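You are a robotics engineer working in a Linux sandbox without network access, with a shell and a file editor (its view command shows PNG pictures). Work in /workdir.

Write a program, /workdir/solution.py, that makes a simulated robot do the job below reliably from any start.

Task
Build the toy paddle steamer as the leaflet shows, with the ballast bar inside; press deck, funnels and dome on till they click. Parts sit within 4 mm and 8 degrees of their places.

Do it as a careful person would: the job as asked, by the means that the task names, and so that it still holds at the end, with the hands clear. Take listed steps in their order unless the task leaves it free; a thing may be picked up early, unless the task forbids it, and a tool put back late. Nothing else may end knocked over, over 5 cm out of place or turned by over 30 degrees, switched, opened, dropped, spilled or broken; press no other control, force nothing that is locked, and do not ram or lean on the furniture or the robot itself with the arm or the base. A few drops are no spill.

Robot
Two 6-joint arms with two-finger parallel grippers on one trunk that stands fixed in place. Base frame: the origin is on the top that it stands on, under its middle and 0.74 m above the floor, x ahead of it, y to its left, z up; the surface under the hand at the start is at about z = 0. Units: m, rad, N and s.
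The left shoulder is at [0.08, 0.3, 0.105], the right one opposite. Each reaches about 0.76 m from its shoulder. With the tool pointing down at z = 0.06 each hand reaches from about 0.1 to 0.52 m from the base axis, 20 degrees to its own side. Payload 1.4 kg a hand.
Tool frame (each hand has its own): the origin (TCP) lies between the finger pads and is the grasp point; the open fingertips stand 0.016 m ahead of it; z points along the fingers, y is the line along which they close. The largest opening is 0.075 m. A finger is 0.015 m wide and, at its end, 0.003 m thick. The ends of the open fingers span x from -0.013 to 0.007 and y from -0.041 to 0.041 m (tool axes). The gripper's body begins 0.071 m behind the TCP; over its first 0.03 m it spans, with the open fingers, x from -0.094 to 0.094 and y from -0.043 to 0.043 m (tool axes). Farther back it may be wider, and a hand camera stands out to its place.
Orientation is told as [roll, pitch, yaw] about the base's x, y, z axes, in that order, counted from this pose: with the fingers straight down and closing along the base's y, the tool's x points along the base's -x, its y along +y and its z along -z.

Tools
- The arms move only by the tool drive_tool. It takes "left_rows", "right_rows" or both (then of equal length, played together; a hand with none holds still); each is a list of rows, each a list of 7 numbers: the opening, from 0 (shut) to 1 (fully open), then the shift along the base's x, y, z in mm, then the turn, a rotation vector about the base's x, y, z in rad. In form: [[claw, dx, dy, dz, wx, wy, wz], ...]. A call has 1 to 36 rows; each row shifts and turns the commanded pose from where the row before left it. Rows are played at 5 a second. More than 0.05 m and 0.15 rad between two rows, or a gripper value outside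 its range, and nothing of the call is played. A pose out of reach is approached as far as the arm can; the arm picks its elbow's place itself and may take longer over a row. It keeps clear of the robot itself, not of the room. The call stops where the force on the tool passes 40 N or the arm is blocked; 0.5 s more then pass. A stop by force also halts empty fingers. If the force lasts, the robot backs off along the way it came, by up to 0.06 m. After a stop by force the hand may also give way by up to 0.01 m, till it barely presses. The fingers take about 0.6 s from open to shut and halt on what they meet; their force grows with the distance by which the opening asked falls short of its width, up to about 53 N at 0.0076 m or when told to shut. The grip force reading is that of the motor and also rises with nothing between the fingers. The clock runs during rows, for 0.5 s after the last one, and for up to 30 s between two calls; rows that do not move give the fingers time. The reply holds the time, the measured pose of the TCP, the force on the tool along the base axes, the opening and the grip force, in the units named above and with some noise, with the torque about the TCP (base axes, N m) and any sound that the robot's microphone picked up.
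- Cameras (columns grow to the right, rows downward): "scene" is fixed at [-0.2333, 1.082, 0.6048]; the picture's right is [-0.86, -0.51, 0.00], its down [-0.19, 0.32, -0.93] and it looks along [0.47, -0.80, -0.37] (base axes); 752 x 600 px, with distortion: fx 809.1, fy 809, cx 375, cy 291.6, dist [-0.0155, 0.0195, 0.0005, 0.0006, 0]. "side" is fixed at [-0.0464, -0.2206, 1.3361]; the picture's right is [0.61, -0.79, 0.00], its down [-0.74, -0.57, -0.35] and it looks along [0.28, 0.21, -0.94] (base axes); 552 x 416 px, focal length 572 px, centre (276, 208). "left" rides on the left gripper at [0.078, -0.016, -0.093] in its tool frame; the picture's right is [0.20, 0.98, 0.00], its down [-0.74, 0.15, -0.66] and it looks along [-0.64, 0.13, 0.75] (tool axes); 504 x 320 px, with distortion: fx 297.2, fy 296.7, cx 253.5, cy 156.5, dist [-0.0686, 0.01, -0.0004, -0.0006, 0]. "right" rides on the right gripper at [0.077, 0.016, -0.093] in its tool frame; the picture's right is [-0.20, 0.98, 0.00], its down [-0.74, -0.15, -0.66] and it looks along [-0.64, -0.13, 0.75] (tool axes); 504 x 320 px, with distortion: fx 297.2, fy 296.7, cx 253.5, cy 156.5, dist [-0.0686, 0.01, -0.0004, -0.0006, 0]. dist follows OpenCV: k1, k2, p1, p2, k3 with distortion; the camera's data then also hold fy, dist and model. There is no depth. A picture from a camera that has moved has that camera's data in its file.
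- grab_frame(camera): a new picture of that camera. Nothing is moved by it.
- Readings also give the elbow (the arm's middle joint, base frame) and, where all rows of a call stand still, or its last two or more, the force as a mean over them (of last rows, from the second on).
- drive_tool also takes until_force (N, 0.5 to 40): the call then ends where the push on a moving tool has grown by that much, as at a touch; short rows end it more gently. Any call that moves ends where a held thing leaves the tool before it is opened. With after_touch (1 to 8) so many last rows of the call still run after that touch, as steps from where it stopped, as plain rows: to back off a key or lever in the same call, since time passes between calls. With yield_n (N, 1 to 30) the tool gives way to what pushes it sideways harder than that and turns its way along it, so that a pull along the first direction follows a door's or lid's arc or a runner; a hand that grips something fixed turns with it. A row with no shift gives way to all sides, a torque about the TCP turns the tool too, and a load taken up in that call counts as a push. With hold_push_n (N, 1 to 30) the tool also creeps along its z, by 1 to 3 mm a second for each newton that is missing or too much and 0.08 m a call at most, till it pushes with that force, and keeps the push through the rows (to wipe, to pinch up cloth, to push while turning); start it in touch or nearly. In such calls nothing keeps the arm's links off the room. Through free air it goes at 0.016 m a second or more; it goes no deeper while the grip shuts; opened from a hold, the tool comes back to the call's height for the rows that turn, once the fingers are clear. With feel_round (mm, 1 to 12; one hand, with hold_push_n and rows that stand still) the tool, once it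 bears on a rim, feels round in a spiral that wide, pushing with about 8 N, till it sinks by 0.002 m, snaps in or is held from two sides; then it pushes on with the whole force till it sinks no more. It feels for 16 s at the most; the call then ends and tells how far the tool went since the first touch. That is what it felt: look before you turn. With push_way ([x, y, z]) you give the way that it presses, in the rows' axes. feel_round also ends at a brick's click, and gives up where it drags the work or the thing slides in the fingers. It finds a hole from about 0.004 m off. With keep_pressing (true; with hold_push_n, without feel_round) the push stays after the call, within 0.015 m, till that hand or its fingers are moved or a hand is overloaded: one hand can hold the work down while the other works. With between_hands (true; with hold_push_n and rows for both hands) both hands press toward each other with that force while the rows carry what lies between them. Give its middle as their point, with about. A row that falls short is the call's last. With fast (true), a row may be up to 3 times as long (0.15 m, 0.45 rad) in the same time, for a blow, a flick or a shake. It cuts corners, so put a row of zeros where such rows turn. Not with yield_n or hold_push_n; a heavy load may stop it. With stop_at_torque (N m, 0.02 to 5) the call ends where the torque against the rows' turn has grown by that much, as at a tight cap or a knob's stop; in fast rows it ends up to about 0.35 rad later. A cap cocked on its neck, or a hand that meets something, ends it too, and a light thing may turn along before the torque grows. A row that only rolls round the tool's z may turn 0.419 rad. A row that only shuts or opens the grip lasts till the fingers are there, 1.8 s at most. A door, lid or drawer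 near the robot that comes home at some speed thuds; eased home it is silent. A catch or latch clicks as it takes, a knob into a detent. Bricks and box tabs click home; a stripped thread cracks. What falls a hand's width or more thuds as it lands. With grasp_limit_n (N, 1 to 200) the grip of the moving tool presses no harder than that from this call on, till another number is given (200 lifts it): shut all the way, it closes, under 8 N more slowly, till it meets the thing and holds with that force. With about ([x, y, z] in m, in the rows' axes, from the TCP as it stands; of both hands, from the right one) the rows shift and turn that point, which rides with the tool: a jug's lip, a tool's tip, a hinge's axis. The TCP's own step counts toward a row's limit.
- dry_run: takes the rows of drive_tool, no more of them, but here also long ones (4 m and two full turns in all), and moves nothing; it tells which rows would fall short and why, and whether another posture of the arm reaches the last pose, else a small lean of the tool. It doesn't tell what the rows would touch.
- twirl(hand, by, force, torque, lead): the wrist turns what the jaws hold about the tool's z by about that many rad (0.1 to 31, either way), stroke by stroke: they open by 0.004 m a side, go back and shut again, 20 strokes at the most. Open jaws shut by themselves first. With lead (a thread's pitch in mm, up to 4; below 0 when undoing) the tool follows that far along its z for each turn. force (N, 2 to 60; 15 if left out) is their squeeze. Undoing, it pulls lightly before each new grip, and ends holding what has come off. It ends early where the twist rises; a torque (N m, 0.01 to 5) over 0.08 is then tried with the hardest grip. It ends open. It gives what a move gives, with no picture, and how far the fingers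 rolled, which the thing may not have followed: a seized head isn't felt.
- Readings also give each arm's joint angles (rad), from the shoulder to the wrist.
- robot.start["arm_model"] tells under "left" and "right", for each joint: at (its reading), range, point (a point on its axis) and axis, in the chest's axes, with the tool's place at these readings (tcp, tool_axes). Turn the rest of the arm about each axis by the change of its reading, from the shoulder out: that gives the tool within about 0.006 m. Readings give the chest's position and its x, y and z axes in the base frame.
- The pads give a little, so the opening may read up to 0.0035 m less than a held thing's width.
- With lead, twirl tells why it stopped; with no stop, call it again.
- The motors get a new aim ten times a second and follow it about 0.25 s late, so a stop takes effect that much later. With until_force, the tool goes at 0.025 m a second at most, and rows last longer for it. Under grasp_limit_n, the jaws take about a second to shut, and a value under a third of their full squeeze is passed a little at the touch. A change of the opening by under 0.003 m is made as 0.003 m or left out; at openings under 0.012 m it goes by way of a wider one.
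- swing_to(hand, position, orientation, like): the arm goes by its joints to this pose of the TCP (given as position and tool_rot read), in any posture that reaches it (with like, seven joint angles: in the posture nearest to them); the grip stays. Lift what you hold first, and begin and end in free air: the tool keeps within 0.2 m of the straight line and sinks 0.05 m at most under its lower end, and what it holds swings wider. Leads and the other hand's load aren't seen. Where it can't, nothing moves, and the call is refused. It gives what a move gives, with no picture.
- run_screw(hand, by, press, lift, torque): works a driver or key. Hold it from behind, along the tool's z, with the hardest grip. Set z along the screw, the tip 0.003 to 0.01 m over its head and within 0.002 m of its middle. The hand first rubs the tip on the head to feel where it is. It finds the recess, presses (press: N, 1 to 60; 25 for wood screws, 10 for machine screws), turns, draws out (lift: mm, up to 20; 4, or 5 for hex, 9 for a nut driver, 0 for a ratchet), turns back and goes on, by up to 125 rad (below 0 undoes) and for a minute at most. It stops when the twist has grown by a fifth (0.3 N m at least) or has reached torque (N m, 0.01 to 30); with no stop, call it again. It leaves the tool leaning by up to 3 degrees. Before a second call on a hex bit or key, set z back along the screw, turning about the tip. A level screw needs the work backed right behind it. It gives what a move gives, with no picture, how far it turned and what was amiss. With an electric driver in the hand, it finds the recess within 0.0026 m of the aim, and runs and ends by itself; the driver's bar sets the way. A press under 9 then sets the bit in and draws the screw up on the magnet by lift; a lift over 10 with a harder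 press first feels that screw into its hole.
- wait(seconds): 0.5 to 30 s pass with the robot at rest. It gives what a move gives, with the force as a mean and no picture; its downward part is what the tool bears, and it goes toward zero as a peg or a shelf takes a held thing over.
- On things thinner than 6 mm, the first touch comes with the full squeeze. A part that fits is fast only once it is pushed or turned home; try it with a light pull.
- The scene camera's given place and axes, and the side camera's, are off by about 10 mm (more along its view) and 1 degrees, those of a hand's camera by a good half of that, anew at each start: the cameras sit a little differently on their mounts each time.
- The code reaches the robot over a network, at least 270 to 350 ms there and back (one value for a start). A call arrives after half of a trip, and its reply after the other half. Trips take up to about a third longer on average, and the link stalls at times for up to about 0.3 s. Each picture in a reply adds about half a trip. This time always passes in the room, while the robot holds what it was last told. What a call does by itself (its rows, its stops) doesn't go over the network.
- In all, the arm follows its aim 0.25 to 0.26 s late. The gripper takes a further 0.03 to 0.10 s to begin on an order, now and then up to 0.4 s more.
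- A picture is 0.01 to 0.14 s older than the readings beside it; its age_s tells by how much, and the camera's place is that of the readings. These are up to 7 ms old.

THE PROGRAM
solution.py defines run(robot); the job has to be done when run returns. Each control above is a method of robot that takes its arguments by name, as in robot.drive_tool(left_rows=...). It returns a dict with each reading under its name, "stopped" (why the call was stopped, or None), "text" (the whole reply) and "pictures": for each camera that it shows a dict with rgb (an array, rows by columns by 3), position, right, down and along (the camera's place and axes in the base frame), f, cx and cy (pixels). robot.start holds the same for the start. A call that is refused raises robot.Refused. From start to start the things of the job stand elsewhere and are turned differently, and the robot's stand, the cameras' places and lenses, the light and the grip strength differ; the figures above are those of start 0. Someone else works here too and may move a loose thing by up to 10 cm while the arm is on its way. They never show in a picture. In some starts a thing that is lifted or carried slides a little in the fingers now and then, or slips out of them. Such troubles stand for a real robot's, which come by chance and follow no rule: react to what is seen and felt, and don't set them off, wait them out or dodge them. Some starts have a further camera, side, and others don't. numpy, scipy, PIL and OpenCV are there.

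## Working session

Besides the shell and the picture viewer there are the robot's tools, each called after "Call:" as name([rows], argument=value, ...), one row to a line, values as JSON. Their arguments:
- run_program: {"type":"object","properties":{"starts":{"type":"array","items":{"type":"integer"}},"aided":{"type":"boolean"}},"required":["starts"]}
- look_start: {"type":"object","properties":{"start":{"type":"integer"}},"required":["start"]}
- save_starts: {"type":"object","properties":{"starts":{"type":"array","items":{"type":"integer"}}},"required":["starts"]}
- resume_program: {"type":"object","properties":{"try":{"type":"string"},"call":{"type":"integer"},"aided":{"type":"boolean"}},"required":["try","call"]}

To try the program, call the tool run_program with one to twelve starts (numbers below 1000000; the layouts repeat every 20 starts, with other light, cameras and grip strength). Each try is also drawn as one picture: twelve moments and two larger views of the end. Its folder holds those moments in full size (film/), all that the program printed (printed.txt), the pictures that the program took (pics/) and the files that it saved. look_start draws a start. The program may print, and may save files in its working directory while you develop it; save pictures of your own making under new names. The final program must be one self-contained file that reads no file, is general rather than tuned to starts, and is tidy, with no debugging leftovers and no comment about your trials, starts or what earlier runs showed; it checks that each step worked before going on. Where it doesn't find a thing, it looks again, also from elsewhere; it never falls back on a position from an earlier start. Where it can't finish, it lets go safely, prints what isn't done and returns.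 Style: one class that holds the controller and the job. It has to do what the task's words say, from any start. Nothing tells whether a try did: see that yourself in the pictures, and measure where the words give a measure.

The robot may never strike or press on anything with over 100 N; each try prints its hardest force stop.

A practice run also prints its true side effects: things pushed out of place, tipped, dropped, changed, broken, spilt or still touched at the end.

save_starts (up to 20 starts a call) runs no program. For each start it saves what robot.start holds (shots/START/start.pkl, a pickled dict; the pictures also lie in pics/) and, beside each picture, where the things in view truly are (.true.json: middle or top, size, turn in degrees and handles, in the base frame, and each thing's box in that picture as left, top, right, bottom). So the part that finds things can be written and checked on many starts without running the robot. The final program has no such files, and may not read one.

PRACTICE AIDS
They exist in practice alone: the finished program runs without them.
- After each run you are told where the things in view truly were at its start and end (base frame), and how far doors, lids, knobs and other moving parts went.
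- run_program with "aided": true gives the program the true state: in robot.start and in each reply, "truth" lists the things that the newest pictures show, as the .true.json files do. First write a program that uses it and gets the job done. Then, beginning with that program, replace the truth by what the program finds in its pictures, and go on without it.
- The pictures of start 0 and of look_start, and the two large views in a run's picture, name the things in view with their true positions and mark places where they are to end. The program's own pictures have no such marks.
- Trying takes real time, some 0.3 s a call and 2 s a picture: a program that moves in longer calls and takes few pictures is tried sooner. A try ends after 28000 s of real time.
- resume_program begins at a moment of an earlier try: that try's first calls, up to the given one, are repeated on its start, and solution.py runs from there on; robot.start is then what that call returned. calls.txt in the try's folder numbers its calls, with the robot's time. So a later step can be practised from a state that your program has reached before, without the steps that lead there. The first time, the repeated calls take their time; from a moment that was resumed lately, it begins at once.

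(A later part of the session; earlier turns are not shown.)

```bash
cd /workdir; cat src/h_plan.py src/g_move.py
```

```text
    # -----------------------------------------------------------------------------------------
    # Choosing the hand, the grasp and, if need be, a stop on the way
    # -----------------------------------------------------------------------------------------

    def awkwardness(self, arm, tools, widths, rise, surroundings, pressing=False):
        """A cost for poses of the tool that it also has to rise from; infinite where it can't."""
        cost = np.full(tools.shape[:-2], np.inf)
        able = tools[..., 2, 2] < -0.15
        q = np.array([self.readings_for(arm, lifted(tools[able], height)) for height in (0, rise)])
        room, stretched = joint_room(q).min(axis=0), ramp(q[..., 2].min(axis=0), 0.7, 0.45)
        able[able] = room > 0.03
        cost[able] = (1.5 * ramp(room, 0.25, 0.03)**2 + 5 * stretched)[room > 0.03]
        if pressing:
            q = self.readings_for(arm, tools[able])
            cost[able] += 2 * ramp(joint_room(q + push_lead(arm.side, q, 25)), 0, -0.2)
        sight = tools[..., 2, :3] @ arm.camera.local[:3, 2]
        cost += 1.5 * (1 + tools[..., 2, 2]) + 2 * ramp(sight, -0.7, 0.1)
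        for width in np.unique(widths):
            some = able & (widths == width)
            opening = min(width + JAW_PLAY, FULL_OPENING)
            centres, radii = hand_balls(opening)
            placed = apply(tools[some], centres)
            floor = (self.height_of(placed) - radii).min(axis=-1)
            fine = np.where(floor > 0, 3 * ramp(floor, 0.002, 0), np.inf)
            if surroundings:
                room = np.sign(floor)
                for drawn_back in (0, 0.03):
                    free = room > -0.003
                    balls = placed[free] - drawn_back * tools[some][free, None, :3, 2]
                    near = surroundings.query(balls, eps=0.05, distance_upper_bound=0.08)[0]
                    room[free] = np.minimum(room[free], (near - radii).min(axis=-1))
                fine += np.interp(room / MM, [-3, 0, 3, 8], [30, 4, 1, 0], left=np.inf)
                free = np.isfinite(fine)
                own = self.own_room(arm, lifted(tools[some][free, None], [0, rise, 0.05]), opening).min(axis=1)
                fine[free] += np.interp(own / MM, [0, 5, 15], [2.5, 0.8, 0], left=np.inf)
            cost[some] += fine
        return cost

    def tried_before(self, failures, tools):
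        """A cost for poses of the tool that are like one that has failed."""
        return sum(1.5 * ramp((tools[..., :3, :3] * failed[:3, :3]).sum(axis=(-2, -1)), 2.5, 3)
                   * (norm(tools[..., :3, 3] - failed[:3, 3]) < 0.02) for failed in failures)

    def grasp_costs(self, part, pose, rise, surroundings=None, pressing=False):
        """The cost of holding a part at a pose, for each arm, twin and grasp."""
        tools = (pose @ part.twins)[:, None] @ part.grasps.tools
        costs = [self.awkwardness(arm, tools, part.grasps.widths, rise, surroundings, pressing)
                 for arm in self.arms]
        return costs + part.grasps.costs / 2 + self.tried_before(part.failed_grasps, tools)

    def stops_for(self, part, surroundings):
        """Poses in which a part can be put down, at the freest spots of the board."""
        spots = apply(self.pose_of(self.board),
                      np.mgrid[-0.14:0.15:0.01, -0.35:0.36:0.01, BOARD_TOP:1].reshape(3, -1).T)
        room = np.minimum(surroundings.query(spots + [0, 0, 0.015])[0], self.on_board(spots) + 0.03)
        upright = (self.pose_of(part) @ part.twins)[:, 2, 2].max() > 0.7
        lying = np.vstack([headings(part, rest, 12) @ resting(part.shape, rest)
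                           for rest in (part.rests if upright else (*part.rests, *part.tips_from))])
        points, stops = thinned(part.shape.points, 0.008), []
        for _ in range(5):
            spot = spots[room.argmax()]
            room[norm(spots - spot) < 0.1] = -1
            placed = apply(shift(spot) @ lying, points)
            free = surroundings.query(placed, distance_upper_bound=0.02)[0].min(axis=1) > 0.01
            stops += list(shift(spot) @ lying[free])
        return stops

    def costs_ahead(self, costs):
        """From the costs of the grasps at the seat and at each stop, those of going on to the seat."""
        ahead = costs[:1]
        for _ in range(3):
            onward = STOP_COST + (costs[1:] + ahead.min(axis=0)).min(axis=(1, 2), keepdims=True)
            ahead = np.vstack([costs[:1], costs[1:] + onward])
        return ahead

    def plan(self, part, askew=False):
        """The arm and grasp with which to take a part, and its next stop; None for its seat."""
        part.grasps = grasps_of(part, askew)
        pose, tools = self.pose_of(part), part.twins[:, None] @ part.grasps.tools
        surroundings = self.surroundings(part)
        taking = self.grasp_costs(part, pose, 0.02, surroundings)
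        seating = self.grasp_costs(part, self.seat_of(part), part.mouths[0] + HOVER, surroundings, part.clicks)
        costs = np.where(part.grasps.seats, seating.min(axis=1), np.inf)[None]
        stops, checked, refusals = [None], {0}, 0
        while refusals < MOST_REFUSALS:
            if len(stops) == 1 and (taking.min(axis=1) + costs).min() > STOP_COST:
                stops += self.stops_for(part, surroundings)
                costs = np.array([*costs] + [self.grasp_costs(part, at, 0.02).min(axis=1) for at in stops[1:]])
            total = taking.min(axis=1) + self.costs_ahead(costs)
            if np.isinf(total.min()):
                break
            stop, side, grasp = np.unravel_index(total.argmin(), total.shape)
            twin = taking[side, :, grasp].argmin()
            arm, tool, width = self.arms[side], tools[twin, grasp], part.grasps.widths[grasp]
            way = [pose @ backed_off(part, tool), pose @ tool, lifted(pose @ tool, 0.025)]
            if stop not in checked:
                checked.add(stop)
                costs[stop] = self.grasp_costs(part, stops[stop], 0.02, surroundings).min(axis=1)
            elif self.reaches(arm, way, min(width + JAW_PLAY, FULL_OPENING)):
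                return Record(arm=arm, tool=tool, width=width, stop=stops[stop], cost=total.min())
            else:
                refusals += 1
                taking[side] += self.tried_before([pose @ tool], pose @ tools) / 2
                taking[side, twin, grasp] = np.inf
        if askew:
            raise RuntimeError(f"no hand can get at the {part.name}")
        return self.plan(part, askew=True)

    # -----------------------------------------------------------------------------------------
    # Moving the arms
    # -----------------------------------------------------------------------------------------

    def tool_at(self, arm, q):
        """Where the tool truly is at such readings of the joints."""
        return motion(self.state[arm.slot]) @ forward(arm.side, q + self.joint_errors(arm, self.state))

    def readings_for(self, arm, tool):
        """What the joints read when the tool truly is at that pose, in their range or not."""
        foot = motion(self.state[arm.slot])
        return backward(arm.side, inverse(foot) @ tool) - self.joint_errors(arm, self.state)

    def posture_for(self, arm, tool):
        return posture(arm.side, forward(arm.side, self.readings_for(arm, tool)))

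    def drive(self, arm, commands, pace=1.0, rest=1, **options):
        """Plays the rows that lead the arm's command through the given joint angles."""
        path = [arm.command]
        for goal in np.clip(commands, JOINT_LOW, JOINT_HIGH):
            steps = 6 * steps_between(forward(arm.side, np.linspace(path[-1], goal, 7)))
            count = max(norm(steps[:, :3]).max() / 0.045, norm(steps[:, 3:]).max() / 0.14) / pace
            path += list(np.linspace(path[-1], goal, int(count) + 2)[1:])
        rows = rows_for(arm.side, path + path[-1:] * rest, arm.claw)
        for first in range(0, len(rows), 36):
            reply = self.robot.drive_tool(**{arm.hand + "_rows": rows[first:first + 36]}, **options)
            self.read(reply)
            if reply["stopped"] or "out of reach" in reply["text"]:
                for each in self.arms:
                    each.command, each.in_step = each.q, False
                raise RuntimeError(f"the {arm.hand} arm stopped: {reply['stopped'] or 'out of reach'}")
        arm.command = path[-1]

    def fall_in_step(self, arm):
        """After a stop the commanded pose is not known; a swing on the spot sets it anew."""
        tool = forward(arm.side, arm.command)
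        angles = Rotation.from_matrix((tool @ FINGERS_DOWN)[:3, :3]).as_euler("xyz")
        with suppress(self.robot.Refused):
            self.read(self.robot.swing_to(hand=arm.hand, position=tool[:3, 3].tolist(),
                                          orientation=angles.tolist()))
            arm.in_step = True

    def reaches(self, arm, tools, opening):
        """Asks the robot whether the arm gets to these poses, one after the other, clear of its body."""
        self.make_room_for(arm)
        first, *others = [self.posture_for(arm, tool) for tool in tools]
        up, onward = self.route(arm, first)
        if self.own_room(arm, self.tool_at(arm, np.array(onward + others)), opening).min() < -0.002:
            return False
        way = subdivided([arm.q, *up, *onward], 0.3)[-33:]
        path = [arm.command, *way[1:], *np.add([first, *others], OVERSHOOT)]
        rows = rows_for(arm.side, path, opening / FULL_OPENING)
        return "fall short" not in self.robot.dry_run(**{arm.hand + "_rows": rows})["text"]

    def lead(self, arm, q, ways):
        """How far joints are to be commanded ahead to turn those ways (1 or -1); with 0 they are slack."""
        weight = SAG + (arm.load.weight if arm.load else 0)
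        return ways * (friction(arm.side, q) + np.where(ways > 0, *arm.sticking)) - push_lead(arm.side, q, weight)

    def slack(self, arm):
        """The command under which no joint is pulled either way."""
        return arm.q + self.lead(arm, arm.q, 0)

    def follow(self, arm, postures, **options):
        """Moves through postures, commanding each joint ahead by as much as friction holds it back."""
        at, ways, commands = arm.q, np.clip((arm.command - self.slack(arm)) / arm.friction, -1, 1), []
        for q in postures:
            moving = np.abs(q - at) > 0.0006
            ways, at = np.where(moving, np.sign(q - at), ways), np.where(moving, q, at)
            commands.append(at + self.lead(arm, at, ways))
        self.drive(arm, commands, **options)

    def glide(self, arm, tool, stride=0.006, bias=(0, 0, 0)):
        """Moves the tool to a pose in a straight line; all the while it is drawn aside by `bias`."""
        poses = shift(bias) @ straight(self.pose_of(arm), tool, stride)
        self.follow(arm, [self.posture_for(arm, pose) for pose in poses])

    def nudge(self, arm, step):
        """Turns joints by small angles, and learns how hard they stick.

        Under a steady pull a joint sticks and then jumps; a short pull moves it more finely.
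        """
        goal, slack = arm.q + step, self.slack(arm)
        pulled = arm.q + self.lead(arm, arm.q, np.sign(step))
        if np.abs(step).max() < 0.012:
            self.drive(arm, [slack, *[pulled + PULSE_GAIN * step] * 2, slack], rest=0)
        else:
            shares = np.linspace(1, 0, int(np.abs(step).max() / 0.02) + 3)**1.3
            self.drive(arm, pulled + np.outer(1 - shares, step), rest=2)
        joints = (step < 0).astype(int), np.arange(6)
        short = np.clip(np.sign(step) * (goal - arm.q), -0.005, 0.008)
        arm.sticking[joints] = np.clip(arm.sticking[joints] + 0.6 * short, -0.6 * arm.friction, 0.02)

    def line_up(self, arm, goal, points, tolerance):
        """Nudges the joints till no point that rides with the tool is off its goal by the tolerance."""
        def distance():
            return norm(misses(arm.side, arm.q, goal, points, 1)[:-1].mean(axis=0))

        farthest = distance() + 0.006
        for leniency in np.linspace(1, 1.7, 8):
            around = misses(arm.side, arm.q + 1e-5 * np.eye(7, 6, -1), goal, points, tolerance)
            miss, slopes = around[0], (around[1:] - around[0]).reshape(6, -1) / 1e-5
            if norm(miss).max() < leniency:
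                return
            for joints in JOINT_SETS:
                step, some = np.zeros(6), slopes[joints]
                step[joints] = np.linalg.solve(some @ some.T + 400 * np.eye(len(joints)), -some @ miss.ravel())
                step = (arm.q + step).clip(JOINT_LOW + 0.02, JOINT_HIGH - 0.02) - arm.q
                step[np.abs(slopes).max(axis=1) * np.abs(step) < 0.4] = 0
                if norm(miss + (step @ slopes).reshape(-1, 3)).max() < 0.8 * leniency:
                    break
            self.nudge(arm, step)
            if distance() > farthest:
                break
        if distance() > 0.006:
            arm.sticking[:], arm.in_step = 0, False
            raise RuntimeError(f"something is in the way of the {arm.hand} hand")

    def sink(self, arm, level=0.0):
        """Lowers the tool gently, with the shoulder alone; tells whether it gets down to a level."""
        stride = 0.005
        while stride < 0.009 and self.pose_of(arm)[2, 3] > level:
            height = forward(arm.side, arm.q)[2, 3]
            command = dipped(arm.side, arm.q, stride) + self.lead(arm, arm.q, SHOULDER)
            self.drive(arm, np.linspace(arm.command, command, 4)[1:])
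            if height - forward(arm.side, arm.q)[2, 3] < 0.0012:
                stride += 0.003
        return self.pose_of(arm)[2, 3] <= level

    def shuffle(self, arm, tool, way):
        """Walks the load on from a pose of the tool in short hops; at a wall the soft wrist gives way.

        After each hop the load is set down with a wiggle.
        """
        goal = arm.q
        for distance in np.array([0, 2.5, 5, 7.5, 10]) * MM:
            height = self.tool_at(arm, np.r_[arm.q[:3], goal[3:]])[2, 3]
            goal = self.posture_for(arm, lifted(shift(distance * way) @ tool, height - tool[2, 3]))
            ways = np.clip((goal - arm.q) / 0.002 - 0.5 * SHOULDER, -1, 1)
            hop = goal + self.lead(arm, goal, ways)
            down = dipped(arm.side, goal, 0.004) + self.lead(arm, goal, ways * [1, 0, 1, 1, 1, 0] + SHOULDER)
            self.drive(arm, [hop, hop, down - WIGGLE, down - WIGGLE, down + WIGGLE, down + WIGGLE, down], rest=0)

    def set_opening(self, arm, width):
        arm.claw = min(width / FULL_OPENING, 1.0)
        self.drive(arm, [arm.command], grasp_limit_n=GRIP_FORCE)

    def surroundings(self, without=None):
        """A search tree of points on everything that a hand must not touch, but for the table."""
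        points = [apply(pose, shape.points) for shape, pose in self.solids(without)]
        return cKDTree(np.vstack(points + self.fences), balanced_tree=False, compact_nodes=False)

    def own_room(self, arm, tools, opening):
        """How much nearer the hand may come to the robot itself, by its readings as well as in truth."""
        return np.minimum(body_room(arm.side, self.readings_for(arm, tools) + OVERSHOOT, opening),
                          body_room(arm.side, backward(arm.side, tools), opening) + 0.004)

    def height_of(self, points):
        """How far points are above the board or the table."""
        return points[..., 2] - BOARD_TOP * (self.on_board(points) > -0.005)

    def clearance(self, arm, tools, surroundings):
        """How near the hand and its load come to anything, for each pose of the tool."""
        opening = round(max(arm.opening, arm.claw * FULL_OPENING), 3)
        centres, radii = hand_balls(opening)
        if arm.load:
            load = apply(arm.hold, thinned(arm.load.shape.points, 0.008))
            centres, radii = np.vstack([centres, load]), np.r_[radii, np.full(len(load), 0.002)]
        placed = apply(tools, centres)
        near = np.minimum(surroundings.query(placed, eps=0.1, distance_upper_bound=0.1)[0], self.height_of(placed))
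        return np.minimum((near - radii).min(axis=-1), self.own_room(arm, tools, opening) + 0.008)

    def route(self, arm, goal):
        """Postures that lead up as far as is needed to clear everything, and on across and down."""
        surroundings = self.surroundings(arm.load)
        ends = [self.pose_of(arm), self.tool_at(arm, goal)]
        routes = []
        for drawn_in, height in product((0, 0.5, 1), np.arange(0.03, 0.3, 0.025)):
            rises = [np.unique(np.linspace(0, max(height - end[2, 3], 0), 4)) for end in ends]
            up, down = [[self.posture_for(arm, tool) for tool in lifted(end, rise)]
                        for end, rise in zip(ends, rises)]
            tops = np.array([up[-1], down[-1]])
            across = [tops[0], *(tops + drawn_in * (PARKED - tops) * [0, 1, 1, 1, 1, 0]), tops[1]]
            room = min(self.clearance(arm, self.tool_at(arm, subdivided(across, 0.06)), surroundings).min(),
                       self.own_room(arm, self.tool_at(arm, np.array(up + down)), 0.05).min() + 0.018)
            routes.append((room, up[1:], across[1:3] * bool(drawn_in) + down[::-1]))
            if room > 0.018:
                break
        return max(routes, key=lambda route: route[0])[1:]

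    def make_room_for(self, arm):
        for other in self.arms:
            if other is not arm and norm(other.q - PARKED) > 0.2:
                self.travel(other, PARKED)

    def travel(self, arm, goal, opening=None):
        """Goes to a posture by a free way, after the other arm has been parked."""
        if goal is not PARKED:
            self.make_room_for(arm)
        arm.sticking /= 2
        claw = arm.claw
        arm.claw = new_claw = claw if opening is None or arm.load else opening / FULL_OPENING
        up, onward = self.route(arm, goal)
        if up and new_claw != claw:
            arm.claw = claw
            self.follow(arm, up, rest=0)
            up, arm.claw = [], new_claw
        self.follow(arm, up + onward, pace=0.7 if arm.load else 1.0, rest=2)
        if not arm.in_step or np.abs(arm.q - goal).max() > 0.05:
            self.fall_in_step(arm)
```

```bash
cd /workdir; cat src/e_filter.py; cat dev/lk.py dev/rec.py
```

```text
# ---------------------------------------------------------------------------------------------
# The controller and the job
# ---------------------------------------------------------------------------------------------

# Standard deviations in m and rad, for the six numbers of a pose or for the six joints.
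JOINT_OFFSET = np.array([15, 15, 20, 70, 30, 40]) * 0.001
JOINT_PLAY = np.array([3, 1.5, 1.5, 3, 3, 3]) * 0.001
BACKLASH = np.array([2.2, 0.8, 0.5, 1, 0.7, 0.5]) * 0.001
FOOT_OFFSET = np.array([40, 15, 15, 10, 18, 1]) * 0.001
CAMERA_OFFSET = np.array([3.5, 3.5, 10, 9, 9, 9]) * 0.001
FINGER_ERROR = np.array([0.25, 0.15, 0.25, 6, 6, 6]) * 0.001
VIEW_ERROR = np.array([2.5, 2.5, 1.5, 6, 6, 6]) * 0.001
LYING_FLAT = np.array([4, 4, 0.2, 3, 3, 120]) * 0.001
LYING_ANYHOW = np.array([4, 4, 4, 220, 220, 120]) * 0.001
NUDGED = np.array([7, 7, 0.1, 1, 1, 100]) * 0.001
SHOVED = np.array([20, 20, 0.1, 0.3, 0.3, 120]) * 0.001
FIRST_VIEW_ERROR = np.array([12, 12, 15, 60, 60, 10]) * 0.001
IN_HAND = np.array([0.8, 0.3, 0.8, 12, 25, 12]) * 0.001
SLID = np.array([4, 0.1, 4, 20, 200, 20]) * 0.001
SWUNG = np.array([3, 3, 4, 40, 40, 400]) * 0.001
TOUCHED = np.array([0.6, 0.6, 0, 0, 0, 4]) * 0.001
RELEASED = np.array([1.5, 1.5, 2, 40, 40, 40]) * 0.001

GRIP_FORCE = 50         # N
JAW_PLAY = 0.01         # by how much the open fingers are wider than the part
STOP_COST = 4.0         # what the planner charges for putting a part down on the way
HOVER = 0.006           # how far above its place a part is lined up
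IN_SIGHT = 0.52         # share of its outline that has to be found for a thing to be recognised
STILL_THERE = 0.42      # the same for a thing that is just where it is expected
STILL_HELD = 0.28       # the same for a part that is felt between the fingers
WELL_SEEN = 80          # points of outline by which the boat has to be found when a part is put on
MOST_TAPS = 14          # how often a part is tapped on its place before it is gripped anew
MOST_REFUSALS = 80      # how many grasps may turn out to be too near the robot's own body
MOST_TRIES = 25         # how often work on one part is taken up before the job is given up


class SteamerBuilder:
    """Keeps track of the arms and the parts, moves the arms and builds the steamer."""

    def __init__(self, robot):
        self.robot, self.troubles = robot, (RuntimeError, ValueError, robot.Refused)
        self.state, self.covariance = np.zeros(0), np.zeros((0, 0))
        self.arms = [self.new_arm(hand) for hand in SIDES]
        self.board = item("work board", solid((GREY, box(*BOARD_HALF / MM, (0, BOARD_TOP / MM)))))
        self.hull = item("hull", hull_solid())
        self.parts = leaflet_steps()
        self.things = [self.hull, *self.parts, self.board]
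        named = {thing.name: thing for thing in self.things}
        for thing in self.things:
            thing.carrier = named.get(thing.carrier)
            thing.slot, thing.parent, thing.local = self.new_slot(np.zeros((6, 6))), None, None
        self.fixtures, self.fences = [], [thinned(trunk_solid().points, 0.008)]
        self.at_work, self.dice = self.parts[0], np.random.default_rng(0)
        self.read(robot.start)
        for arm in self.arms:       # an arm's errors turn its tool, but hardly shift it
            slopes = self.between(None, arm)[1][:3]
            shared = self.covariance @ slopes.T
            self.covariance -= shared @ np.linalg.solve(slopes @ shared + 0.004**2 * np.eye(3), shared.T)

    # -----------------------------------------------------------------------------------------
    # What is known: a tree of frames, each with six numbers in one Kalman filter
    # -----------------------------------------------------------------------------------------

    def new_slot(self, covariance):
        self.state = np.r_[self.state, np.zeros(6)]
        self.covariance = block_diag(self.covariance, covariance)
        return slice(len(self.state) - 6, len(self.state))

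    def new_arm(self, hand):
        def frame(parent, local, covariance):
            return Record(parent=parent, local=local, slot=self.new_slot(covariance))

        side, tool = SIDES[hand], read_tool(self.robot.start, hand)
        arm = frame(None, np.eye(4), spread(shift([0.06, 0.3 * side, 0.105]), FOOT_OFFSET))
        arm.hand, arm.side, arm.command, arm.claw = hand, side, backward(side, tool), 1.0
        arm.offset, arm.play, arm.backlash = [self.new_slot(np.diag(deviations**2))
                                              for deviations in (JOINT_OFFSET, JOINT_PLAY, BACKLASH)]
        mount = inverse(tool) @ read_camera(self.robot.start["pictures"][hand])
        arm.camera = frame(arm, mount, np.diag(CAMERA_OFFSET**2))
        arm.fingers = frame(arm, np.eye(4), np.diag(FINGER_ERROR**2))
        arm.looked_from, arm.grey = arm.command, np.ones(3)
        arm.sticking, arm.in_step = np.zeros((2, 6)), True
        arm.load, arm.way_out, arm.chances = None, None, 0
        return arm

    def read(self, reply):
        for arm in self.arms:
            arm.q = read_joints(reply, arm.hand)
            arm.friction = friction(arm.side, arm.q)
            arm.opening, arm.force = reply[arm.hand + "_width"], np.array(reply[arm.hand + "_force"])
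        for sound in re.findall("snap|click|pop", str(reply.get("heard"))):
            self.at_work.clicked = self.at_work.clicks and sound != "pop"

    def joint_errors(self, arm, state):
        """How far the joints truly are from their readings."""
        pulled = np.clip((arm.command - arm.q) / arm.friction, -1, 1)
        return (state[..., arm.offset] + state[..., arm.play]
                - pulled * (BACKLASH + state[..., arm.backlash]))

    def pose_of(self, frame, state=None):
        """The true pose of a thing, a camera or an arm's tool, as well as it is known."""
        if frame is None:
            return np.eye(4)
        state = self.state if state is None else state
        pose = self.pose_of(frame.parent, state) @ frame.local @ motion(state[..., frame.slot])
        if hasattr(frame, "hand"):
            pose = pose @ forward(frame.side, frame.q + self.joint_errors(frame, state))
        return pose

    def relative(self, one, other, state=None):
        return inverse(self.pose_of(one, state)) @ self.pose_of(other, state)

    def between(self, one, other):
        """The pose of one frame in another, and how it changes with the filter's state."""
        count = len(self.state)
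        states = self.state + 1e-5 * np.eye(count + 1, count, -1)
        poses = self.relative(one, other, states)
        return poses[0], vector_of(inverse(poses[0]) @ poses[1:]).T / 1e-5

    def put(self, thing, parent, pose, deviations, axes=None):
        """Starts afresh with a thing: it is at about this pose, and goes with that parent."""
        thing.parent, thing.local = parent, inverse(self.pose_of(parent)) @ pose
        self.state[thing.slot] = self.covariance[thing.slot] = self.covariance[:, thing.slot] = 0
        self.unsettle(thing, deviations, axes)

    def unsettle(self, thing, deviations, axes=None):
        """Allows for a thing having moved by about so much."""
        self.covariance[thing.slot, thing.slot] += leeway(thing, self.pose_of(thing), deviations, axes)

    def settle(self, part):
        """Takes into account that a part in its seat lies level and at the seat's height."""
        up = np.outer(part.seat[2, :3], part.seat[2, :3])
        seated = Record(information=block_diag(up / 0.0004**2, (np.eye(3) - up) / 0.005**2))
        shared = self.covariance[:, part.slot]
        self.covariance = self.covariance - learned(shared, shared[part.slot], seated)
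        self.state -= self.covariance[:, part.slot] @ seated.information @ self.state[part.slot]

    def known(self):
        return [thing for thing in self.things if thing.local is not None]

    def solids(self, without=None):
        """The shapes and poses of all that is known to stand on the board or the table."""
        left_out = [self.board.name, *getattr(without, "members", [])]
        return ([(thing.shape, self.pose_of(thing)) for thing in self.known() if thing.name not in left_out]
                + [(shape, self.pose_of(self.board) @ pose) for shape, pose in self.fixtures])

    def scene(self, view, without=None):
        """The solids in a view with their poses in the camera's frame."""
        solids = [(shape, inverse(view.camera) @ pose) for shape, pose in self.solids(without)]
        return solids if without is view.arm.fingers else solids + [view.fingers]

    def track(self, view, thing, moved=None, axes=None):
        """Matches a thing in the newest view and learns from it; tells whether it is there.

        Gives None if too little of it can be seen.  If it is not where it should be, it is
        looked for as far off as `moved` allows.
        """
        camera = view.arm.camera
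        expected, slopes = self.between(camera, thing)
        others, noise = self.scene(view, thing), match_error(thing, expected)
        doubt = slopes @ self.covariance @ slopes.T + noise
        fit = match(view, thing.shape, expected, doubt, others)
        if fit is None:
            return None
        if moved is not None and merit(fit) < 0.7:
            wider = doubt + leeway(thing, self.pose_of(thing), moved, axes)
            other = match(view, thing.shape, expected, wider, others)
            if other and merit(other) > max(merit(fit) + 0.1, IN_SIGHT):
                self.unsettle(thing, moved, axes)
                fit = other
        thing.fit = fit
        if merit(fit) < (STILL_HELD if thing is view.arm.load else STILL_THERE):
            return False
        before = self.state.copy()
        for _ in range(2):
            expected, slopes = self.between(camera, thing)
            shared = self.covariance @ slopes.T
            doubt = slopes @ shared + noise
            change = vector_of(inverse(expected) @ fit.pose) + slopes @ (self.state - before)
            self.state = before + shared @ np.linalg.solve(doubt, change)
        self.covariance -= learned(shared, doubt, fit)
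        view.camera = self.pose_of(camera)
        return True

    def new_view(self, arm, picture):
        """Makes a picture ready for matching; the joints' play has changed on the way here."""
        kept = 0.95 * np.exp(-norm(arm.q - arm.looked_from) / 0.6)
        arm.looked_from = arm.q
        self.state[arm.play] *= kept
        self.covariance[arm.play] *= kept
        self.covariance[:, arm.play] *= kept
        sway = backward(arm.side, shift(0.12 * self.state[arm.slot][:3]) @ forward(arm.side, arm.q)) - arm.q
        self.covariance[arm.play, arm.play] += (1 - kept**2) * (np.diag(JOINT_PLAY**2) + np.outer(sway, sway))
        arm.fingers.shape = finger_solid(round(arm.opening, 4))
        view = prepare(picture, arm.grey)
        view.arm, view.camera = arm, self.pose_of(arm.camera)
        view.error = VIEW_ERROR * max(view.camera[2, 3], 0.15) / 0.25
        view.fingers = arm.fingers.shape, inverse(view.camera) @ self.pose_of(arm)
        return view

"""replay a recorded look: lk.py run n [n...]"""
import os,sys,pickle,time,glob,rec,core
from viz import *
from core import *
_B={}
_p=core.prepare
def _prep(pic,grey):
    v=_p(pic,grey);K=np.array([[v.focal[0],0,v.middle[0]],[0,v.focal[1],v.middle[1]],[0,0,1]])
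    if not os.environ.get('NORGB'):v.rgb=np.float32(cv2.undistort(np.float32(pic['rgb']/grey),K,np.array(pic.get('dist',[0]*5),float)))
    return v
core.prepare=_prep
def builder(run):
    if run not in _B:
        S=pickle.load(open(f'/workdir/runs/{run}/snap/start.pkl','rb')) if glob.glob(f'/workdir/runs/{run}/snap/start.pkl') else pickle.load(open('/workdir/shots/0/start.pkl','rb'))
        _B.clear();_B[run]=SteamerBuilder(Record(start=S,Refused=KeyError))
    return _B[run]
def state(run,name):
    b=builder(run);S=pickle.load(open(f'/workdir/runs/{run}/snap/{name}.pkl','rb'));rec.restore(b,S,vars(core));b.S=S;b.by={t.name.split()[0]:t for t in b.things};return b
def raw(run,n):
    b=state(run,f'look_{n}');S=b.S;arm=b.arms[S['hand']=='right']
    arm.q=backward(arm.side,read_camera(S['pic'])@inverse(arm.camera.local));return b,b.new_view(arm,S['pic'])
def look(run,n):
    b=state(run,f'look_{n}');S=b.S
    b.robot.grab_frame=lambda camera:dict(pictures={camera:S['pic']})
    v=b.look(b.arms[S['hand']=='right'],{t.name:t for t in b.things}.get(S['skip']));return b,v
def told(b): return ' '.join('%s%s:%.2f/%.0f/%d'%('' if t.seen else '!',t.name.split()[-1][:6],t.fit.share,t.fit.surprise,t.fit.length) for t in b.things if t.seen is not None)
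if __name__=='__main__':
    ims=[];run=None
    for a in sys.argv[1:]:
        if 'start' in a:run=a;continue
        b,v=look(run,int(a.rstrip('r')));print(a,told(b));ims.append(draw(b,v,2,[] if a[-1]=='r' else None))
    mont(ims,'../v/a.png',2 if len(ims)<=4 else 3,float(os.environ.get('S',.5)),rot=True)
"""dev only: logging + snapshots"""
import pickle,time,traceback,numpy as np,functools,os
np.set_printoptions(precision=1,suppress=True,linewidth=200)
class Rob:
    def __init__(s,r,log): s.r=r;s.start=r.start;s.Refused=r.Refused;s.n=0;s.log=log;s.truth={};s.calls=[];s.t=0;s.upd(r.start)
    def upd(s,r):
        f=[t for t in r.get('truth') or [] if t['name']=='toy funnel']
        for t in r.get('truth') or []: s.truth[t['name']]=[t]
        if f:s.truth['toy funnel']=f
    def __getattr__(s,name):
        def call(**kw):
            s.n+=1;r=getattr(s.r,name)(**kw);s.upd(r);s.t=r.get('t',s.t);s.last=r
            s.calls.append((s.n,name,kw,{k:v for k,v in r.items() if k not in('pictures','text')}))
            if name=='dry_run':
                if 'every row' not in r['text']:s.log('   dry',s.n,__import__('re').sub(r'(\d+, ){3,}','.. ',r['text'])[:130])
            elif name!='grab_frame':
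                s.st=r
                ex=[l for l in r['text'].split('\n') if not l.startswith(('left','right','chest','t:','truth'))]
                if ex or r.get('stopped'):s.log('   !!',s.n,r.get('stopped'),ex)
            return r
        return call
def snap(b):
    nm=lambda f:None if f is None else getattr(f,'name',None) or f.hand
    return dict(state=b.state.copy(),cov=b.covariance.astype(np.float64),things={t.name:dict(parent=nm(t.parent),**{k:v for k,v in vars(t).items() if k in('local','seen','clicked','presses','tries','failed_grasps')},nostand=not t.in_stand) for t in b.things},
      arms=[{k:(nm(v) if k=='load' else np.copy(v) if isinstance(v,np.ndarray) else v) for k,v in vars(a).items() if k not in('camera','fingers','parent')} for a in b.arms],
      fixtures=[([(p.paint,p.corners*1000) for p in s.pieces],T) for s,T in b.fixtures],leaflet=getattr(b,'leaflet',None))
def restore(b,S,G):
    by={t.name:t for t in b.things};by.update({a.hand:a for a in b.arms});by[None]=None
    b.state=S['state'].copy();b.covariance=S['cov'].astype(float)
    for t in b.things:
        d=dict(S['things'][t.name]);d['parent']=by[d['parent']]
        if d.pop('nostand'):t.in_stand=False;t.shape=t.bare
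        vars(t).update(d)
    for a,d in zip(b.arms,S['arms']):vars(a).update({k:np.copy(v) if isinstance(v,np.ndarray) else v for k,v in d.items()});a.load=by[d['load']];a.friction=G['friction'](a.side,a.q)
    if len(b.fixtures)!=len(S['fixtures']):b.fixtures=[(G['solid'](*p),T) for p,T in S['fixtures']]
    b.leaflet=S['leaflet']
    if hasattr(b,'undone') and b.undone():b.at_work=b.undone()[0]
    if b.board.local is not None and not getattr(b,"_f",0):b.fence_off();b._f=1
TN={'hull':'toy hull','deck':'toy deck','cabin':'toy cabin','roof':'cabin roof','wheelhouse':'toy wheelhouse','rear funnel':'toy funnel','front funnel':'toy funnel','dome':'wheelhouse dome','barrel':'toy barrel','lifebuoy':'toy lifebuoy','mast':'toy mast'}
def instrument(G,robot):
    f=open('log.txt','w');t0=time.time()
    def log(*a): print(*a,file=f,flush=True)
    import ctypes;libc=ctypes.CDLL('libc.so.6');libc.mallopt(-3,1<<20)
    held=[]
    def gate(take):
        import fcntl,select
        if not take:
            for x in held:x.close()
            held.clear();libc.malloc_trim(0)
        while take and not held:
            for k in range(7):
                x=open('/tmp/gate%d'%k,'a')
                try:fcntl.flock(x,fcntl.LOCK_EX|fcntl.LOCK_NB);held.append(x);break
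                except OSError:x.close()
            else:select.select([],[],[],3)
    R=Rob(robot,log);B=G['SteamerBuilder'];depth=[0];os.makedirs('snap',exist_ok=True)
    pickle.dump({k:({h:v[h] for h in('left','right') if h in v} if k=='pictures' else v) for k,v in robot.start.items()},open('snap/start.pkl','wb'))
    inv,vec,norm=G['inverse'],G['vector_of'],G['norm']
    def nm(x):
        if isinstance(x,(int,float)):return '%.4g'%x
        return getattr(x,'name',None) or getattr(x,'hand',None) or ''
    def tru(b,t):
        c=b.centre_of(t);L=R.truth.get(TN.get(t.name,t.name))
        if not L:return ''
        x=min(L,key=lambda x:norm(c-x['centre']));return 'truth %s y%d t%d est-true %s'%(np.array(x['centre'])*1000,x['yaw'],x['tilt'],(c-x['centre'])*1000)
    def where(b,t):
        if t.local is None:return 'unknown'
        T=b.pose_of(t);return '%s y%.0f t%.0f %s'%(b.centre_of(t)*1000,np.degrees(np.arctan2(T[1,0],T[0,0])),np.degrees(np.arccos(np.clip(T[2,2],-1,1))),tru(b,t))
    def miss(b,arm,tool): return G['steps_between'](np.array([tool,b.pose_of(arm)]))[0]*1000
    def force(arm): return 'F%s w%.1f'%(np.array(R.st[arm.hand+'_force']),R.st[arm.hand+'_width']*1000)
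    def after_look(b,r,arm,*a,**k):
        o=' '.join('%s%s:%.2f/%.0f/%d'%('' if t.seen else '!',t.name.split()[-1][:6],t.fit.share,t.fit.surprise,t.fit.length) for t in b.things if t.seen is not None)
        if arm.load:
            T=b.relative(arm,arm.load);c=arm.load.shape.centre
            o+=' | inhand %s %s'%((G['point_of'](T,c)-G['point_of'](b._hold,c))*1000,vec(T@inv(b._hold))[3:]*1000)
            if arm.load.carrier.local is not None:o+=' off %s %.0f'%(b.off_seat(arm.load)[0]*1000,b.off_seat(arm.load)[1]*1000)
        return o
    def after_plan(b,r,part,*a,**k):
        T=b.pose_of(part)@r.tool
        return '%s cost %.2f w%.0f tilt %.0f stop %s'%(r.arm.hand,r.cost,r.width*1000,np.degrees(np.arccos(-T[2,2])),None if r.stop is None else (r.stop[:3,3]*1000,round(r.stop[2,2],1)))
    AFTER=dict(look=after_look,plan=after_plan,
      examine=lambda b,r,part,*a,**k:'%s %s'%(r,where(b,part)),
      recognise=lambda b,r,*a,**k:' '.join('%.2f:%.0f%s@%d,%d'%(x.share,x.evidence,'' if x.deviations is G['LYING_FLAT'] else 't',*x.pose[:2,3]*1000) for x in r[:4]),
      line_up=lambda b,r,arm,q,*a,**k:'miss %s'%miss(b,arm,b.tool_at(arm,q)),
      sink=lambda b,r,arm,level=0:'%s left %.1f %s'%(r,(b.pose_of(arm)[2,3]-level)*1000,force(arm)),
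      foot_error=lambda b,r,part,place:'%s turn %s %s'%(r*1000,vec(b.relative(part.carrier,part)@inv(place))[3:]*1000,tru(b,part)),
      shuffle=lambda b,r,arm,way,*a:'way %s off %s %s'%(way,b.off_seat(arm.load)[0]*1000,force(arm)),
      find_boat=lambda b,r,*a:'%s %s'%(r,where(b,b.hull)),
      glide=lambda b,r,arm,*T,**k:'miss %s %s'%(miss(b,arm,T[-1]),force(arm)),
      set_opening=lambda b,r,arm,*a,**k:force(arm)+' g%.0f'%R.st[arm.hand+'_grasp_force'],
      travel=lambda b,r,arm,q,*a,**k:'dq %s'%((arm.q-q)*1000).round(),
      inspect=lambda b,r,part,*a,**k:'%s off %s %.0f %s'%(r,b.off_seat(part)[0]*1000,b.off_seat(part)[1]*1000,where(b,part)) if part.local is not None else 'gone',
      drive=lambda b,r,arm,*a,**k:'%s %s'%(b.pose_of(arm)[:3,3]*1000,force(arm)))
    stack=[]
    def wrap(name):
        fn=getattr(B,name)
        @functools.wraps(fn)
        def w(b,*a,**k):
            head=' '.join([name]+[nm(x) for x in a if nm(x)]);c0=time.process_time()
            quiet=name=='drive' and stack[-1:] not in(['press'],['shuffle']) or name=='travel' or name=='glide' and stack[-1:]==['line_up']
            if name not in AFTER:log(' '*len(stack)+'>',head,'#%d t=%.0f'%(R.n,R.t))
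            if name in('mount','plan','pick_up','carry','press','let_go','recover'):pickle.dump(snap(b),open('snap/%s_%d.pkl'%(name,R.n),'wb'))
            if name=='look':S=snap(b);b._hold=getattr(a[0],'hold',None);S['skip']=nm(k.get('skip',a[1] if len(a)>1 else None))
            stack.append(name);n0=R.n
            if name in('survey','plan','mount'):gate(name=='survey')
            try:r=fn(b,*a,**k)
            except Exception as e:
                if not getattr(e,'told',0):log(' '*len(stack)+'EXC',head,repr(e));e.told=1
                raise
            finally:stack.pop()
            if name=='look':
                S['hand']=a[0].hand;S['pic']=R.last['pictures'][a[0].hand];S['truth']=R.last.get('truth');pickle.dump(S,open('snap/look_%d.pkl'%R.n,'wb'))
            if name in AFTER and not quiet:log(' '*len(stack)+head,'#%d%s'%(R.n,'x%d'%(R.n-n0) if R.n-n0>1 else ''),AFTER[name](b,r,*a,**k),*['[%.0fs]'%(time.process_time()-c0)]*(time.process_time()-c0>2))
            return r
        setattr(B,name,w)
    for n in list(AFTER)+['mount','locate','pick_up','carry','press','let_go','survey','get_bearings','recover','fall_in_step','press_home','set_down','enter','edge_in','check_boat','put_aside','clear_off','find_parts']:
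        if hasattr(B,n):wrap(n)
    b=B(R)
    def go(fn):
        try:fn(b)
        except Exception: log(''.join(l+'\n' for l in traceback.format_exc().split('\n') if 'solution.py' in l or 'Error' in l));print(traceback.format_exc()[-150:])
        finally:
            pickle.dump(R.calls,open('calls.pkl','wb'));print('calls',R.n,'real',round(time.time()-t0),'cpu',round(time.process_time()),'sim',R.t,'MB',__import__('resource').getrusage(0).ru_maxrss//1024)
    return b,go
def resumed(G,robot,run,name):
    now=robot.start;D=f'/workdir/runs/{run}/snap/'
    class P:
        start=pickle.load(open(D+'start.pkl','rb'))
        def __getattr__(s,n):return getattr(robot,n)
    b,go=instrument(G,P());restore(b,pickle.load(open(D+name+'.pkl','rb')),G);b.robot.upd(now);b.robot.st=now if 'left_width' in now else P.start
    b.robot.n=int(name.split('_')[-1]);b.by={t.name.split()[0]:t for t in b.things}
    for p in b.parts:
        if any(a.load is p for a in b.arms):p.grasps=G['grasps_of'](p,False)
    return b,go
def which(robot):
    import glob
    o=[]
    for f in sorted(glob.glob('/workdir/runs/*/calls.pkl'),reverse=True)[:50]:
        C={c[0]:c[3] for c in pickle.load(open(f,'rb'))}
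        for s in glob.glob(f.replace('calls.pkl','snap/*_*.pkl')):
            n=int(s[:-4].split('_')[-1]);c=C.get(n)
            if 'look_' in s or not c or 't' not in c:continue
            o.append((abs(c['t']-robot.start['t'])+sum(300*np.abs(np.subtract(c[k],robot.start[k])).sum() for k in('left_position','right_position') if k in c and k in robot.start),f.split('/')[3],os.path.basename(s)[:-4]))
    return min(o)[1:]
```

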